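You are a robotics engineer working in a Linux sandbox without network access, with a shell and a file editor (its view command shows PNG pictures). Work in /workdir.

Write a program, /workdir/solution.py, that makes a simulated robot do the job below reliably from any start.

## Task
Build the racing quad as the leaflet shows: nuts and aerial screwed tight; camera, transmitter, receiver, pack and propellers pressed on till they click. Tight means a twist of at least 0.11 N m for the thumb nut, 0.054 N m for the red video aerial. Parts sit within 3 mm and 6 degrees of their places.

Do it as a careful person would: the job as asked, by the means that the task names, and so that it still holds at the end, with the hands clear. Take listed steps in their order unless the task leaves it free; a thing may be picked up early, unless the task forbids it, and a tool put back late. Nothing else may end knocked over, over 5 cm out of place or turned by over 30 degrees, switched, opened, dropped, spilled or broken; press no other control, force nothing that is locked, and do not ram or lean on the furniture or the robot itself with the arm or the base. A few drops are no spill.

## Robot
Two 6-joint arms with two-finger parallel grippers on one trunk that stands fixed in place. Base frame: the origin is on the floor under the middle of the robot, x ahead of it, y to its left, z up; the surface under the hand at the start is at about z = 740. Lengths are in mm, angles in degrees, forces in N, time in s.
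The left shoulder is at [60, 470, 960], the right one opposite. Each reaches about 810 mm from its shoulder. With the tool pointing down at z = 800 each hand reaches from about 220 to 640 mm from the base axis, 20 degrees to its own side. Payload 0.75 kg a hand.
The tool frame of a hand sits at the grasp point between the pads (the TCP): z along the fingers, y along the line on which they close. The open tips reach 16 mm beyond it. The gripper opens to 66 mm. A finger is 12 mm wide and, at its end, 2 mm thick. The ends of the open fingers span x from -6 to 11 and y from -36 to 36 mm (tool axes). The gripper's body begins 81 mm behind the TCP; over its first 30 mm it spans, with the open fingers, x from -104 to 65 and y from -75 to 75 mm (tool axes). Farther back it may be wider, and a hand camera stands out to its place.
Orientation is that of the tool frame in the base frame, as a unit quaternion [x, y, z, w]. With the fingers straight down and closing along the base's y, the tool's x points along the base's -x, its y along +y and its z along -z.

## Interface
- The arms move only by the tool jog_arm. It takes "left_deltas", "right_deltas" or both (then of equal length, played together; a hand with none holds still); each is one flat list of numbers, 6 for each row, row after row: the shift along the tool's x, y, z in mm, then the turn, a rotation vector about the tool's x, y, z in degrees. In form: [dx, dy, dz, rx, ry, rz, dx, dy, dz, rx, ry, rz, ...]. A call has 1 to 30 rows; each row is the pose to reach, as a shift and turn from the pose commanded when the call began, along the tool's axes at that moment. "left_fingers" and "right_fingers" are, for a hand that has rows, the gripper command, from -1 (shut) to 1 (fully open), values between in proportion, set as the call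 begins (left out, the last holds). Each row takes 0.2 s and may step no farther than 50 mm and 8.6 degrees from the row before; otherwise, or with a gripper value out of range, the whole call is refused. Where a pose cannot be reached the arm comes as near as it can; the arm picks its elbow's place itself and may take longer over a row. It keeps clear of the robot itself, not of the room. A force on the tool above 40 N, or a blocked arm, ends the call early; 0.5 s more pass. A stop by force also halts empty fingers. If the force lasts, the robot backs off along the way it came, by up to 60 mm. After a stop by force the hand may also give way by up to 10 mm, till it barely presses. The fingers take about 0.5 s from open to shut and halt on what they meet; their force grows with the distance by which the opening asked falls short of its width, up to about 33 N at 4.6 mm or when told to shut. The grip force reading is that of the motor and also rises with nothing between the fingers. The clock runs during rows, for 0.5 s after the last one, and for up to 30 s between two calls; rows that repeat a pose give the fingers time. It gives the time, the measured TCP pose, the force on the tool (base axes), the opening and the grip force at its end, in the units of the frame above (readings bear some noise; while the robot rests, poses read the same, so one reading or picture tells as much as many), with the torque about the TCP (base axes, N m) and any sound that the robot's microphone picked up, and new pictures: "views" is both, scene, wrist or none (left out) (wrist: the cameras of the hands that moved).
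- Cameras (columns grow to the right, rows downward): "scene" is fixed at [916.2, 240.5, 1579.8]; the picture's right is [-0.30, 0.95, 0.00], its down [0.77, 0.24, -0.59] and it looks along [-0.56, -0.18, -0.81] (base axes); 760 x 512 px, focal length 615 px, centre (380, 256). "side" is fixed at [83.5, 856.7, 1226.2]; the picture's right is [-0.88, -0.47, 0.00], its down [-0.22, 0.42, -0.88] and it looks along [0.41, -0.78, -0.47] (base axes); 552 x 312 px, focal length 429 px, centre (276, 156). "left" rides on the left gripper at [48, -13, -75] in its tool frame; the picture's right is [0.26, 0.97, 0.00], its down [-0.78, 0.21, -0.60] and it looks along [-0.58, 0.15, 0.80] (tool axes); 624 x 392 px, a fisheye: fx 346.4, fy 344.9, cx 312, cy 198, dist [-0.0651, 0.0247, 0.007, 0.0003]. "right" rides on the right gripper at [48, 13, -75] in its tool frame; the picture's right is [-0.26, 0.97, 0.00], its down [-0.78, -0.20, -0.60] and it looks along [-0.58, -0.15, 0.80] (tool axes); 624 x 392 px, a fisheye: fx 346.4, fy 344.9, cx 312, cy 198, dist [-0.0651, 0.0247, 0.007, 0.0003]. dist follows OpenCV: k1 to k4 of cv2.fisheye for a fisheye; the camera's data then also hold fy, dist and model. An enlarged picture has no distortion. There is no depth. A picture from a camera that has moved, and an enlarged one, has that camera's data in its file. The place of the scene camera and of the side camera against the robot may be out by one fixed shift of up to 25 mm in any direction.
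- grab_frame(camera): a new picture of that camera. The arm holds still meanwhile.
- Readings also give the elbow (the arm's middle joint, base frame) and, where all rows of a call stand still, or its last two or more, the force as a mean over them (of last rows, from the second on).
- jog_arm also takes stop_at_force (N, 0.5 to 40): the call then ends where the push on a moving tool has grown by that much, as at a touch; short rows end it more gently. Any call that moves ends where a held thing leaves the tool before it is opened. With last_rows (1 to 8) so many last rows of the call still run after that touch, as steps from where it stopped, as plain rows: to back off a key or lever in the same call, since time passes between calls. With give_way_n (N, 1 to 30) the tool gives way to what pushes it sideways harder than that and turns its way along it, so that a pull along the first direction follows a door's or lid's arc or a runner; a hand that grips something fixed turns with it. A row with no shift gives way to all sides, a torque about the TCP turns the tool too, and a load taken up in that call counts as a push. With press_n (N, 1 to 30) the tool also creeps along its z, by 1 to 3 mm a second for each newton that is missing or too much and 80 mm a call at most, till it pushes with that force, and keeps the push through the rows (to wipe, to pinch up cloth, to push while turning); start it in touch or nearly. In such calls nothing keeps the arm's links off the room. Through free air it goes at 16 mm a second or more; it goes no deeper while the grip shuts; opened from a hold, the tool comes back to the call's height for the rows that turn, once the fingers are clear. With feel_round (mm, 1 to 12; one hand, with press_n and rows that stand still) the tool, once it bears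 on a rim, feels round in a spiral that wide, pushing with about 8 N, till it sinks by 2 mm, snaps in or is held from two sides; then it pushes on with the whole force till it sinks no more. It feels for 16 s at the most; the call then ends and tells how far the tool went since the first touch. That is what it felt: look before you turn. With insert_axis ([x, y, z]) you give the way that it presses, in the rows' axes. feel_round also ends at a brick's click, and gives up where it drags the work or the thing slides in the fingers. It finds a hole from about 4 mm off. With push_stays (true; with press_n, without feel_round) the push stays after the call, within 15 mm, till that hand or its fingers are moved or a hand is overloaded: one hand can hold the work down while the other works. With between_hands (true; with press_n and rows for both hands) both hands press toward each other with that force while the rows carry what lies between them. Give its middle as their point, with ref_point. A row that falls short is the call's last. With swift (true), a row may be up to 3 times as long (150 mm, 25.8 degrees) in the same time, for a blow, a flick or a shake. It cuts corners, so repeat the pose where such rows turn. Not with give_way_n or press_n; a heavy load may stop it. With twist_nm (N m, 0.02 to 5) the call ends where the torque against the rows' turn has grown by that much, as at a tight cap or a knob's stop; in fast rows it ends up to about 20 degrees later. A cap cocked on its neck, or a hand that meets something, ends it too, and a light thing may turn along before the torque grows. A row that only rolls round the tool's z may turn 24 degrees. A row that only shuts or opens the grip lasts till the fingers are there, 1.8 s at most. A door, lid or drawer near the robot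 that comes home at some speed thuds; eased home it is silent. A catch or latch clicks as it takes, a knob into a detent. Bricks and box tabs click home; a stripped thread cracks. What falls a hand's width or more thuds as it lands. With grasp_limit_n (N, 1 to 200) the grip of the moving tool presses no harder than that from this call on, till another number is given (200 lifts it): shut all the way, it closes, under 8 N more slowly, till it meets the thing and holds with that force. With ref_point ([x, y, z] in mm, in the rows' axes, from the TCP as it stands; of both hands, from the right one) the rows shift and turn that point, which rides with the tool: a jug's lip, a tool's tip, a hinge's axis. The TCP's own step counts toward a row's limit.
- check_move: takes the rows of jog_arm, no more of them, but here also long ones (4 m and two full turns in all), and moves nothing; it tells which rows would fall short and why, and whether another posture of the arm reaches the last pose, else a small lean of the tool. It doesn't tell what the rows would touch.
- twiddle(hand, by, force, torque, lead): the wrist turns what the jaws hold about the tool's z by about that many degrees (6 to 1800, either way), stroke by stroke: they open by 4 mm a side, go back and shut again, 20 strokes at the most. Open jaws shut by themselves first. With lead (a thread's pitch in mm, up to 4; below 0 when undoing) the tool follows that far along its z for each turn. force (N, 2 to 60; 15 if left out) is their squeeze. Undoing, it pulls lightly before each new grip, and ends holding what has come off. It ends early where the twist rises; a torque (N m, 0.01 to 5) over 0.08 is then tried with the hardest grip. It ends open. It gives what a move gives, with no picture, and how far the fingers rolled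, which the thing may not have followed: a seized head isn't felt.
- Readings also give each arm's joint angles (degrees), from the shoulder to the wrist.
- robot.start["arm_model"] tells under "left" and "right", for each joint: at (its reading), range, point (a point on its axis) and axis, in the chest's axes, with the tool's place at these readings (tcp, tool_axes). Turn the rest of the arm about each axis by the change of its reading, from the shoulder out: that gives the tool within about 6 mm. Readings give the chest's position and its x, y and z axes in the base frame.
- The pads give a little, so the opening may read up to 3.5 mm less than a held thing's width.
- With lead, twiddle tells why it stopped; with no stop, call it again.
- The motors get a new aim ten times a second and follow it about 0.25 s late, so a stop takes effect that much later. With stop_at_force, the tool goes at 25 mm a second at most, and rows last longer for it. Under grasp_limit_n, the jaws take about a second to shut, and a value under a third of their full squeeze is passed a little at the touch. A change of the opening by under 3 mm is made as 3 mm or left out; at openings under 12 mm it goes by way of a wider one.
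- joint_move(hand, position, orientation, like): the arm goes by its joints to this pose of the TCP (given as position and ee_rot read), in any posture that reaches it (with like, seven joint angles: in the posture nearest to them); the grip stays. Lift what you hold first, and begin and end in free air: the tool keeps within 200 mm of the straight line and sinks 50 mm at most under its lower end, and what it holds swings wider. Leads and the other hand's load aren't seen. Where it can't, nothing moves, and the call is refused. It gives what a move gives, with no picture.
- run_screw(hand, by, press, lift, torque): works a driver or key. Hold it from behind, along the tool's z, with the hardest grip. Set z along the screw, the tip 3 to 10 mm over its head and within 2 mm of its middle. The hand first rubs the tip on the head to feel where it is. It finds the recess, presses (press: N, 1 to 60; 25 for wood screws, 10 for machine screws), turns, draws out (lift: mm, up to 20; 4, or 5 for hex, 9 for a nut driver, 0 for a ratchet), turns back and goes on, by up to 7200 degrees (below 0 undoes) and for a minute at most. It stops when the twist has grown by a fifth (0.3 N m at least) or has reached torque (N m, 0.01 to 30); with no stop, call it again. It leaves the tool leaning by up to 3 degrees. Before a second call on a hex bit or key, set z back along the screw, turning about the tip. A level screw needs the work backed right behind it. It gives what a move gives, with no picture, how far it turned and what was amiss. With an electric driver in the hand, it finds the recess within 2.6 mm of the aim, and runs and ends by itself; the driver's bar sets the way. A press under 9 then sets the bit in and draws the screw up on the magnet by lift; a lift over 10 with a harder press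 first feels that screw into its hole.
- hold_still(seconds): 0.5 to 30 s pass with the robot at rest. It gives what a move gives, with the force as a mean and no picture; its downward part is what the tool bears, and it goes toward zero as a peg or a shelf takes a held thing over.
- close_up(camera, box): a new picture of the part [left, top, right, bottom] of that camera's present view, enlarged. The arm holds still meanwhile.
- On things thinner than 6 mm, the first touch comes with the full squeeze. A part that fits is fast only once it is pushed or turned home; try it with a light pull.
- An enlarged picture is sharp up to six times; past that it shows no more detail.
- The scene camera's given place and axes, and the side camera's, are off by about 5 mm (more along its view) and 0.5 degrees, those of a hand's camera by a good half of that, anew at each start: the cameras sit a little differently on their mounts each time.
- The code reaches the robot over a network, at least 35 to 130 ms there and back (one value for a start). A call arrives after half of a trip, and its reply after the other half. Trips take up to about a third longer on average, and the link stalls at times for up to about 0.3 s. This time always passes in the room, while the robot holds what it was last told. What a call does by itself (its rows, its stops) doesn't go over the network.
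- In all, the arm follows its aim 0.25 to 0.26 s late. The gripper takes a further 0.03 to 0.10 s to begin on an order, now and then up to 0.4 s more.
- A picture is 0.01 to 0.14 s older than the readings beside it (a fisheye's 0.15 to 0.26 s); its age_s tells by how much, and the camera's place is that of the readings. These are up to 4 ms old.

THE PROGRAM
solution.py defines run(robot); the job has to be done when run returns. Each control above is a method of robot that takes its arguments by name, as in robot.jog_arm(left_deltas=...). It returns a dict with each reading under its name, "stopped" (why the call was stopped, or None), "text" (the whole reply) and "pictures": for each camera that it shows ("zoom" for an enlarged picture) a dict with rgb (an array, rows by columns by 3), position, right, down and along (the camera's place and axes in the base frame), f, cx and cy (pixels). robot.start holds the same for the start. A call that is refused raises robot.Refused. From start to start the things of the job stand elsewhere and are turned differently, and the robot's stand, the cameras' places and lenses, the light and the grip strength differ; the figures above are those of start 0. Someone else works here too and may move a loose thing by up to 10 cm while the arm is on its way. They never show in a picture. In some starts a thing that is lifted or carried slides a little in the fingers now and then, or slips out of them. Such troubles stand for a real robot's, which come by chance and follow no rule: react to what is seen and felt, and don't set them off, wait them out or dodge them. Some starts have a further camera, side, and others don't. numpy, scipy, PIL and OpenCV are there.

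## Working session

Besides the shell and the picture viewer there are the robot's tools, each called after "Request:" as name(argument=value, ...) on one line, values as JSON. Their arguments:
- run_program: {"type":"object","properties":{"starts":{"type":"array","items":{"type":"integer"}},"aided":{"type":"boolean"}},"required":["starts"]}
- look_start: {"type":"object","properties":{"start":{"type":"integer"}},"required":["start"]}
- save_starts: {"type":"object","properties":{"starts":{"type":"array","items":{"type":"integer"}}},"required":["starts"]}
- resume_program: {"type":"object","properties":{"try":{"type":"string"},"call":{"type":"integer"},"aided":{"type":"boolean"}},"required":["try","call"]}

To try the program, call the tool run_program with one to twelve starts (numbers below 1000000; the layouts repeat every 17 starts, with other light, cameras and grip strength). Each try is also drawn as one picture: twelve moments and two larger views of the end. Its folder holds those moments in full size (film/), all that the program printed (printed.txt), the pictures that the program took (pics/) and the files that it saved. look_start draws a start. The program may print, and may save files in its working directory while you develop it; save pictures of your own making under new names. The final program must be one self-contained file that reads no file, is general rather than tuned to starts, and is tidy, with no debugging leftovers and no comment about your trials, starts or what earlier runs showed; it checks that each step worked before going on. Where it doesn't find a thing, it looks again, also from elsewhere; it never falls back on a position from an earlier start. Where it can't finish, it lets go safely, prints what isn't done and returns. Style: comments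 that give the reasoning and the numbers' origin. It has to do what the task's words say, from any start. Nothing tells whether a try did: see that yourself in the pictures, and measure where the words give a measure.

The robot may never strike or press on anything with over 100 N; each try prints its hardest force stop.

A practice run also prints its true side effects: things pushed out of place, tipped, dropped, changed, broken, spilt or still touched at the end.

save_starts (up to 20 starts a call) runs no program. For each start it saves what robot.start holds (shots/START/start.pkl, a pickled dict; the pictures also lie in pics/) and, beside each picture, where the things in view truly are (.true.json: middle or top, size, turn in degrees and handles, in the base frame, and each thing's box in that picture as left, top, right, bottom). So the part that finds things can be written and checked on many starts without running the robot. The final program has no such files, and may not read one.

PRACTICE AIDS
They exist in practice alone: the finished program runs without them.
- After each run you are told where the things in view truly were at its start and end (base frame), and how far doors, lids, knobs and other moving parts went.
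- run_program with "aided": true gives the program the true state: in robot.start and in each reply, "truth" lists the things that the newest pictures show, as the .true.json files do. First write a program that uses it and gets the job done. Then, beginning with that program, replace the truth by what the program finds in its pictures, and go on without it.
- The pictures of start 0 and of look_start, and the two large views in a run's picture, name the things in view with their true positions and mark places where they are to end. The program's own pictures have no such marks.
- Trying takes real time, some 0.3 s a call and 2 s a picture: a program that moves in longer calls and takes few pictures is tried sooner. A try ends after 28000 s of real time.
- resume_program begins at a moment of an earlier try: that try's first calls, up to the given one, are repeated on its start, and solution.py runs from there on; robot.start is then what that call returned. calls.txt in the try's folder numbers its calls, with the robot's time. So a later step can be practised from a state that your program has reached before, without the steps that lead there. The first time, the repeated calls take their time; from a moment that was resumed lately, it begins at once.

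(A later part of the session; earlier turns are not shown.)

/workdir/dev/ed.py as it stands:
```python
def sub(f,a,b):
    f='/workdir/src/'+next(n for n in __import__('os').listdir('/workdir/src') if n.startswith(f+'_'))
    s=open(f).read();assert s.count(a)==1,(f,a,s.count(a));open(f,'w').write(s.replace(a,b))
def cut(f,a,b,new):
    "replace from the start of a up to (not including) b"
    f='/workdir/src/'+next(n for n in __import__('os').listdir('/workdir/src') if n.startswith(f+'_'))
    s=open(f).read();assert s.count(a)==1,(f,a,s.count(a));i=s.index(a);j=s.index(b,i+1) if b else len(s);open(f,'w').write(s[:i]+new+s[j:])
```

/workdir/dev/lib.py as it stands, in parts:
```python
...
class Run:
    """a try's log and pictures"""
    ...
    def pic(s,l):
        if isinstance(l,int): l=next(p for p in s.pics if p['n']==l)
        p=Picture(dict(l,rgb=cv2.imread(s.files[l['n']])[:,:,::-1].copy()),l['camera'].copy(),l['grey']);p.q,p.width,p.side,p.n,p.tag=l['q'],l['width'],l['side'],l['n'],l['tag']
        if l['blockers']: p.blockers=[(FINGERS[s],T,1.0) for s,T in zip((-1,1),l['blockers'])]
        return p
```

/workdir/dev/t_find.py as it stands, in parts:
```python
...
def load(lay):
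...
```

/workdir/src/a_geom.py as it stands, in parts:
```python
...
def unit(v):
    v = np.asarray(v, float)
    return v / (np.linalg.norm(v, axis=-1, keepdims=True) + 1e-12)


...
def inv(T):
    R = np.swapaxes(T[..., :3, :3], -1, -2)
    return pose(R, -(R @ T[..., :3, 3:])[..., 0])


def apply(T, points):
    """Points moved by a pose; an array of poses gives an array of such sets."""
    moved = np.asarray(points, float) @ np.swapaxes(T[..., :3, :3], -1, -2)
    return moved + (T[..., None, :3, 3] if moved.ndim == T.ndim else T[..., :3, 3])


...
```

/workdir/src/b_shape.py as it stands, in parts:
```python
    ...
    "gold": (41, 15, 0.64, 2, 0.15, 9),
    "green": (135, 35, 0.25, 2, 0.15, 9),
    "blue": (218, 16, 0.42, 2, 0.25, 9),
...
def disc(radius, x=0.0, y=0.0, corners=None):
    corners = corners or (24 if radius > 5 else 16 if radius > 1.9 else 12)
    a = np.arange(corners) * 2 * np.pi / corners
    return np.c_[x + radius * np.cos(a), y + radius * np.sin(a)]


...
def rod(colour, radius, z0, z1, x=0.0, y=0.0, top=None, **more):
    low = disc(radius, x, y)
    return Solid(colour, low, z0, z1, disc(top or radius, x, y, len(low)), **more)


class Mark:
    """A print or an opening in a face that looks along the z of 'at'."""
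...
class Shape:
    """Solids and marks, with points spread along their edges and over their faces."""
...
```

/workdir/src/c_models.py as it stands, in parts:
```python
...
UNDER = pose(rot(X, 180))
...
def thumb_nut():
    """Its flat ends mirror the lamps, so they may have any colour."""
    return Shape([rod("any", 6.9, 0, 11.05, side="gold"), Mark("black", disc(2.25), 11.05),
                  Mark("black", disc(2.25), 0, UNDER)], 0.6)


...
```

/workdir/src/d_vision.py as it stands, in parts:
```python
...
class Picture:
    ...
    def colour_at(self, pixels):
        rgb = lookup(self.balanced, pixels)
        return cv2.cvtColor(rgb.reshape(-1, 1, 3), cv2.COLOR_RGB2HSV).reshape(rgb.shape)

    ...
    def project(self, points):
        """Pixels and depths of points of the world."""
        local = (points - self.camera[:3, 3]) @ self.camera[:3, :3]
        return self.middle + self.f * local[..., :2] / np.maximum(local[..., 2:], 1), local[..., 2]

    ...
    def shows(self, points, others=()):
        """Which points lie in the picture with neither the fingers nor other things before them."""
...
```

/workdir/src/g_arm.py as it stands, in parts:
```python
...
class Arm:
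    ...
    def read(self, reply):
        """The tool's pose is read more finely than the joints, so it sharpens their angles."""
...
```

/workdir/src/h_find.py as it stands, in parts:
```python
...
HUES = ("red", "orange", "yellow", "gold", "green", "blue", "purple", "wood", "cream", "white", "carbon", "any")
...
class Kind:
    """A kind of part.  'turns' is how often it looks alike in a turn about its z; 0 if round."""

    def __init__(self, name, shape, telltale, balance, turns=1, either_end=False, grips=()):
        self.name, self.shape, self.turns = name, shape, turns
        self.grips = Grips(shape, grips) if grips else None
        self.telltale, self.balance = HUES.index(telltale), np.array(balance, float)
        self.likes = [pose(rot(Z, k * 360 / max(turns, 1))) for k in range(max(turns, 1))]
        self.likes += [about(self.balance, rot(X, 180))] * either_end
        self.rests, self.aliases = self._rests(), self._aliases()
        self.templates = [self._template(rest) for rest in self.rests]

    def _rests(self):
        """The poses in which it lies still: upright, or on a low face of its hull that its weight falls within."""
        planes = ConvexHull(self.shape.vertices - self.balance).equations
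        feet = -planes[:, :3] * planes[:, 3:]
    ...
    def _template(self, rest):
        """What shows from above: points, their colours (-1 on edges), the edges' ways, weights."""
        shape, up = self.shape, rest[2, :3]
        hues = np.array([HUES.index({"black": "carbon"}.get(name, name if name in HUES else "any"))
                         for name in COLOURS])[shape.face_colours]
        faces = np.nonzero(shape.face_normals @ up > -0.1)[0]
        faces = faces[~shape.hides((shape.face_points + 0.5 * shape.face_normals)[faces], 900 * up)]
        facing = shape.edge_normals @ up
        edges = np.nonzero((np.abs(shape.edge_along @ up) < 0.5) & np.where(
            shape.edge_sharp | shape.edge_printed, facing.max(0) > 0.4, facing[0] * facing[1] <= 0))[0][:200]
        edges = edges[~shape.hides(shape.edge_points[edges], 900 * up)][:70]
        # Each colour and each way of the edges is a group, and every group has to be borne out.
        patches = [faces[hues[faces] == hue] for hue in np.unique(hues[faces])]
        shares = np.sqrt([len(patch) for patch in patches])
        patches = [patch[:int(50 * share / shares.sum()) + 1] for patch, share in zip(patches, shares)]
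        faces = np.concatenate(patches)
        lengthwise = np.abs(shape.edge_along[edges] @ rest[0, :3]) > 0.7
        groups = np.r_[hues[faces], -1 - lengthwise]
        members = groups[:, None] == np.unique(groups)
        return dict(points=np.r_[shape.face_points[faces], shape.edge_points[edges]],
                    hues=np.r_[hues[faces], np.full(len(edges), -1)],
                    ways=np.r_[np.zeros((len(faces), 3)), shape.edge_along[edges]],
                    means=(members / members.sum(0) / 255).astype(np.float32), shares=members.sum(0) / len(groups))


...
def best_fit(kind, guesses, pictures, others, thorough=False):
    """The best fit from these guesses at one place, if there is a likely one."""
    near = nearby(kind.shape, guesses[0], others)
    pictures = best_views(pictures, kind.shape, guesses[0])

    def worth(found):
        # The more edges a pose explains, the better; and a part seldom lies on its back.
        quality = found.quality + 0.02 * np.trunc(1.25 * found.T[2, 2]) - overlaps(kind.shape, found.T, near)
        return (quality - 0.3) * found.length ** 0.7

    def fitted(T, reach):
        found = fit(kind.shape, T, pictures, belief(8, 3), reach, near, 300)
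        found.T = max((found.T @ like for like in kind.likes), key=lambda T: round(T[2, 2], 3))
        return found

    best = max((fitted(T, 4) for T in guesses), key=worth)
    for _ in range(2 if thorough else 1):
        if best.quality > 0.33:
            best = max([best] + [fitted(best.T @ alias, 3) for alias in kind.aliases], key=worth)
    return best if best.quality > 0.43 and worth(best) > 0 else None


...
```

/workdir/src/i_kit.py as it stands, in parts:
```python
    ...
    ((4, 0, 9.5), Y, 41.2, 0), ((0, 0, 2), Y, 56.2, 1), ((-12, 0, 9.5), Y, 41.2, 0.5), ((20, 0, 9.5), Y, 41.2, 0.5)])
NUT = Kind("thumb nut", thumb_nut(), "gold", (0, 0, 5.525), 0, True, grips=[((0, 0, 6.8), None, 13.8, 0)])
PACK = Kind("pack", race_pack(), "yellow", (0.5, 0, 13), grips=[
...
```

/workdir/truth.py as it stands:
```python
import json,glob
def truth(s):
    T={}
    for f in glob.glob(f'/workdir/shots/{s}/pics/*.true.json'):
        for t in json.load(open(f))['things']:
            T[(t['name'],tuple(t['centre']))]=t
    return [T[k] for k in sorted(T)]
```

```bash
cd /workdir && cat dev/t_find.py dev/both.sh; cat /sys/fs/cgroup/memory.max /sys/fs/cgroup/memory.current 2>/dev/null; free -m; nproc; ls dev; python3 - <<'E'
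exec(open('/workdir/dev/show.py').read().split("if __name__")[0])
# colours of the nut's side in the hand
for run in ('019_start0','019_start4','017_start6','017_start0','017_start13'):
    R=Run(run)
    for m in R.notes:
        if m['what']=='weigh' and m['kind']=='thumb nut' and m['T'][2,2]>.99:
            p=R.pic(m['n']);s=NUT.shape;T=m['T'];eye=apply(inv(T),p.camera[:3,3]);f=(s.face_normals*unit(eye-s.face_points)).sum(1)
            for nm,sel in (('side',(f>.15)&(abs(s.face_normals[:,2])<.5)),('top',(f>.15)&(s.face_normals[:,2]>.5)&(np.hypot(*s.face_points[:,:2].T)>3))):
                P=apply(T,s.face_points[sel]);P=P[p.shows(P)]
                if len(P)>3: print(run,m['n'],nm,np.percentile(p.colour_at(p.project(P)[0]),[10,90],axis=0).T.round(2).tolist(),end=' | ')
            print()
E
```

```text
exec(open('/workdir/dev/lib.py').read())
from truth import truth
S=pickle.load(open('dev/surveys.pkl','rb'))
OFF=dict(enumerate([(0,100),(50,-100),(-50,0),(0,-50),(-50,0),(0,50),(-50,-100),(-50,-50),(0,50),(50,-50),(0,100),(-50,0),(0,-50),(0,-50),(-50,-100),(50,-50),(0,50)]))
NAMES={'motor arm':'motor arm','speed controller':'speed controller','flight controller':'flight controller','camera':'nose camera','transmitter':'video transmitter','top plate':'top plate','thumb nut':'thumb nut','pack':'yellow race pack','receiver':'satellite receiver','aerial':'red video aerial'}
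ONMAT=lambda c:(lambda p:(np.abs(p[...,:2]-c)<(150,390)).all(-1))
def load(lay):
    s=S[lay];r=Run(s['name']);c=np.array(OFF[lay])+(480,0);P=[];found=[]
    for k,h in enumerate(('left','right')):
        Q=[r.pic(l) for l in r.pics if l['tag']=='survey' and l['side']==h]
        for p in Q: p.camera=s['cams'][p.n];p.blockers=[(FINGERS[f],inv(s['mount'][k])@shift(0,f*p.width/2,0),3.) for f in (-1,1)]
        f=find_all([BASE],Q,c-130,c+130,ONMAT(c),[])[0][1];found.append(f)
        d=np.round(c/20)*20-f.T[:2,3];d=d-wrap(d,20)
        for p in Q: p.camera=shift(*d,0)@p.camera
        f.T=shift(*d,0)@f.T;P+=Q
    return P,found,c
ALL=[TOP,PACK,PURPLE,PURPLE,GREEN,GREEN]+[MOTOR_ARM]*4+[AERIAL,FLIGHT,CONTROLLER,CAMERA,TRANSMITTER,RECEIVER]+[NUT]*4
if __name__=='__main__':
  for lay in map(int,sys.argv[1:]):
    P,F,c=load(lay);t0=time.time();fr=F[0].T;d=np.round(c/20)*20-c;TR=truth(lay);out=[];left=list(ALL)
    res=find_all(ALL,P,fr[:2,3]-(215,470),fr[:2,3]+(172,470),ONMAT(fr[:2,3]),[(BASE.shape,fr)])
    for kind,f in res:
        left.remove(kind);cen=apply(f.T,kind.shape.centre)-[*d,0];tr=[t for t in TR if t['name']==NAMES.get(kind.name)];t=min(tr,key=lambda t:norm(t['centre']-cen),default=None)
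        e=norm(t['centre']-cen) if t else 0;et=angle(f.T[:3,2],Z)-t['tilt'] if t else angle(f.T[:3,2],Z);bad=e>2.5 or abs(et)>8 and kind is not NUT
        if bad or f.quality<.55 or kind is TRANSMITTER: out.append(f"{kind.name[:6]} {f.quality:.2f}"+(f" !{e:.0f}mm {et:.0f}deg" if bad else ''))
    out+=['DUP '+a.name for (a,f),(b,g) in itertools.combinations(res,2) if a is b and norm(f.T[:3,3]-g.T[:3,3])<10]
    print(lay,', '.join(out),'MISSING',[k.name for k in left],round(time.time()-t0));pickle.dump((fr,[(k.name,f.T,f.quality) for k,f in res]),open(f'dev/found/found{lay}.pkl','wb'))
#!/bin/bash
python3 $1 0 1 2 3 4 5 6 7 8 > /tmp/o1 2>&1 & python3 $1 9 10 11 12 13 14 15 16 > /tmp/o2 2>&1; wait; cat /tmp/o1 /tmp/o2
               total        used        free      shared  buff/cache   available
Mem:            3984         301        3675          13         234        3683
Swap:              0           0           0
2
base0.py
base1.py
both.sh
c_models_guess.py
cal0.pkl
cal0.py
cal1.py
ck.py
dims.py
ed.py
fake.py
found
grid0.py
hand0.py
hand1.py
id.py
idlib.py
kin0.py
lib.py
logwrap.py
ortho.py
prep.py
ruler.py
show.py
slips.py
surveys.pkl
t_bare.py
t_cal.py
t_cal2.py
t_find.py
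t_lag.py
t_miss.py
t_plan.py
t_small.py
views0.pkl
views0.py
views3.pkl
views3.py
019_start0 116 side [[39.36, 42.67], [0.39, 0.68], [0.74, 0.86]] | 019_start0 116 top [[41.24, 49.06], [0.67, 0.83], [0.67, 1.2]] | 
019_start0 331 top [[51.0, 63.08], [0.29, 0.61], [1.21, 1.28]] | 
019_start0 333 top [[60.55, 94.93], [0.03, 0.25], [1.18, 1.24]] | 
019_start0 341 top [[56.53, 137.65], [0.02, 0.24], [1.15, 1.26]] | 
019_start0 343 top [[54.67, 93.18], [0.04, 0.25], [1.15, 1.29]] | 
019_start0 346 top [[54.13, 85.84], [0.04, 0.25], [1.17, 1.29]] | 
019_start0 349 top [[54.77, 69.85], [0.1, 0.54], [1.19, 1.24]] | 
019_start4 171 side [[31.05, 32.7], [0.71, 0.93], [0.55, 0.77]] | 019_start4 171 top [[30.84, 36.3], [0.86, 0.97], [0.25, 0.51]] | 
019_start4 181 side [[38.42, 42.02], [0.52, 0.74], [0.69, 1.04]] | 019_start4 181 top [[31.31, 40.4], [0.82, 0.96], [0.25, 0.62]] | 
019_start4 223 side [[38.16, 41.88], [0.62, 0.77], [0.55, 0.74]] | 019_start4 223 top [[28.14, 35.11], [0.8, 0.97], [0.25, 0.37]] | 
019_start4 226 side [[38.08, 41.87], [0.53, 0.77], [0.56, 0.87]] | 019_start4 226 top [[24.96, 39.92], [0.8, 0.97], [0.17, 0.8]] | 
019_start4 232 side [[38.11, 41.79], [0.55, 0.77], [0.58, 0.82]] | 019_start4 232 top [[26.01, 39.58], [0.83, 0.96], [0.21, 0.69]] | 
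019_start4 239 side [[38.19, 41.77], [0.56, 0.77], [0.58, 0.83]] | 019_start4 239 top [[27.17, 39.67], [0.83, 0.96], [0.22, 0.71]] | 
019_start4 241 side [[37.84, 41.59], [0.57, 0.78], [0.59, 0.87]] | 019_start4 241 top [[27.27, 39.69], [0.84, 0.96], [0.22, 0.7]] | 
019_start4 244 side [[36.91, 41.04], [0.59, 0.82], [0.61, 0.87]] | 019_start4 244 top [[26.01, 39.59], [0.86, 0.96], [0.21, 0.67]] | 
019_start4 247 side [[35.36, 39.72], [0.62, 0.85], [0.55, 0.79]] | 019_start4 247 top [[32.34, 36.95], [0.85, 0.96], [0.32, 0.64]] | 
017_start6 83 side [[38.84, 41.35], [0.4, 0.61], [0.65, 0.93]] | 017_start6 83 top [[40.37, 46.8], [0.68, 0.85], [0.58, 1.13]] | 
017_start6 85 side [[40.43, 42.95], [0.37, 0.6], [0.56, 0.83]] | 017_start6 85 top [[41.18, 46.81], [0.69, 0.79], [0.73, 1.06]] | 
```

```bash
cd /workdir && cp -r src /tmp/src_ctx6 && cp -r dev/found /tmp/found_old && python3 - <<'E'
exec(open('dev/ed.py').read())
sub('b','''    "green": (135''','''    "brass": (39, 14, 0.36, 2, 0.15, 9),
    "green": (135''')
sub('c','''    """Its flat ends mirror the lamps, so they may have any colour."""
    return Shape([rod("any", 6.9, 0, 11.05, side="gold"), Mark("black", disc(2.25), 11.05),
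                  Mark("black", disc(2.25), 0, UNDER)], 0.6)''','''    """Its flat ends mirror the lamps, so they may have any colour, and its flutes the pale mat."""
    return Shape([rod("any", 6.9, 0, 11.05, side="brass"), Mark("any", disc(2.25), 11.05),
                  Mark("any", disc(2.25), 0, UNDER)], 0.6)''')
sub('h','''{"black": "carbon"}.get(name, name if name in HUES else "any"))''','''{"black": "carbon", "brass": "gold"}.get(name, name if name in HUES else "any"))''')
E
time bash dev/both.sh dev/t_find.py; python3 - <<'E'
import pickle,numpy as np
for l in range(17):
    print(l,*[np.round(sorted(q for n,T,q in pickle.load(open(f'{d}/found{l}.pkl','rb'))[1] if n=='thumb nut'),2) for d in ('/tmp/found_old','/workdir/dev/found')])
E
```

```text
0 transm 0.59 MISSING [] 26
1 transm 0.54 MISSING ['speed controller'] 32
2 transm 0.52 MISSING [] 28
3 speed  0.50, motor  0.48, transm 0.57 MISSING [] 29
4 speed  0.50, transm 0.45 MISSING [] 23
5 motor  0.55, thumb  0.49 !270mm 9deg MISSING ['speed controller', 'transmitter'] 36
6 speed  0.54, transm 0.50 MISSING [] 25
7 flight 0.53, thumb  0.63 !3mm -10deg, transm 0.55 MISSING [] 25
8 transm 0.60, thumb  0.49 !149mm 90deg MISSING [] 24
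9 motor  0.54, transm 0.58 MISSING [] 29
10 transm 0.57 MISSING ['motor arm'] 38
11 speed  0.51, transm 0.57 MISSING [] 25
12 speed  0.52, transm 0.51 MISSING [] 30
13 transm 0.50 !4mm 3deg MISSING [] 29
14 transm 0.45 MISSING [] 33
15 speed  0.48, transm 0.53 MISSING [] 25
16 speed  0.54 MISSING ['transmitter'] 36
0 [0.67 0.69 0.7  0.7 ] [0.74 0.8  0.82 0.83]
1 [0.6  0.63 0.64 0.76] [0.78 0.8  0.82 0.82]
2 [0.62 0.64 0.7  0.72] [0.71 0.79 0.83 0.83]
3 [0.58 0.61 0.64 0.66] [0.73 0.74 0.77 0.78]
4 [0.62 0.62 0.64 0.77] [0.74 0.81 0.81 0.83]
5 [0.55 0.61 0.63 0.66] [0.49 0.77 0.79 0.81]
6 [0.53 0.62 0.64 0.72] [0.73 0.77 0.8  0.81]
7 [0.5  0.6  0.65 0.66] [0.63 0.8  0.81 0.81]
8 [0.61 0.62 0.63 0.77] [0.49 0.7  0.81 0.84]
9 [0.64 0.66 0.67 0.77] [0.76 0.81 0.81 0.83]
10 [0.68 0.68 0.7  0.71] [0.79 0.8  0.83 0.83]
11 [0.53 0.59 0.62 0.64] [0.65 0.7  0.77 0.78]
12 [0.6  0.61 0.62 0.64] [0.76 0.8  0.81 0.82]
13 [0.64 0.64 0.68 0.77] [0.78 0.81 0.82 0.86]
14 [0.59 0.59 0.59 0.61] [0.73 0.77 0.77 0.78]
15 [0.7  0.71 0.77 0.78] [0.79 0.8  0.82 0.84]
16 [0.66 0.67 0.7  0.7 ] [0.81 0.81 0.83 0.83]
real	4m50.309s
user	9m28.168s
sys	0m2.462s
```

```bash
cd /workdir && python3 - <<'E'
exec(open('dev/ed.py').read())
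sub('h','''    """A kind of part.  'turns' is how often it looks alike in a turn about its z; 0 if round."""

    def __init__(self, name, shape, telltale, balance, turns=1, either_end=False, grips=()):
        self.name, self.shape, self.turns = name, shape, turns''','''    """A kind of part.  'turns' is how often it looks alike in a turn about its z; 0 if round.

    A fit has to reach the quality 'least' to count as found; more for a shape that is easily mimicked.
    """

    def __init__(self, name, shape, telltale, balance, turns=1, either_end=False, grips=(), least=0.43):
        self.name, self.shape, self.turns, self.least = name, shape, turns, least''')
sub('h','best.quality > 0.43 and','best.quality > kind.least and')
sub('i','''grips=[((0, 0, 6.8), None, 13.8, 0)])''','''grips=[((0, 0, 6.8), None, 13.8, 0)], least=0.57)''')
import pickle,collections
for l in range(17):
    a,b=[collections.Counter(n for n,T,q in pickle.load(open(f'{d}/found{l}.pkl','rb'))[1]) for d in ('/tmp/found_old','/workdir/dev/found')]
    if a!=b: print(l,a-b,b-a)
E
(python3 dev/t_find.py 5 7 > /tmp/o1 & python3 dev/t_find.py 8 10; wait; cat /tmp/o1)
```

```text
8 transm 0.60 MISSING [] 29
10 transm 0.57 MISSING ['motor arm'] 40
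5 motor  0.55 MISSING ['speed controller', 'transmitter'] 36
7 flight 0.53, thumb  0.63 !3mm -10deg, transm 0.55 MISSING [] 25
```

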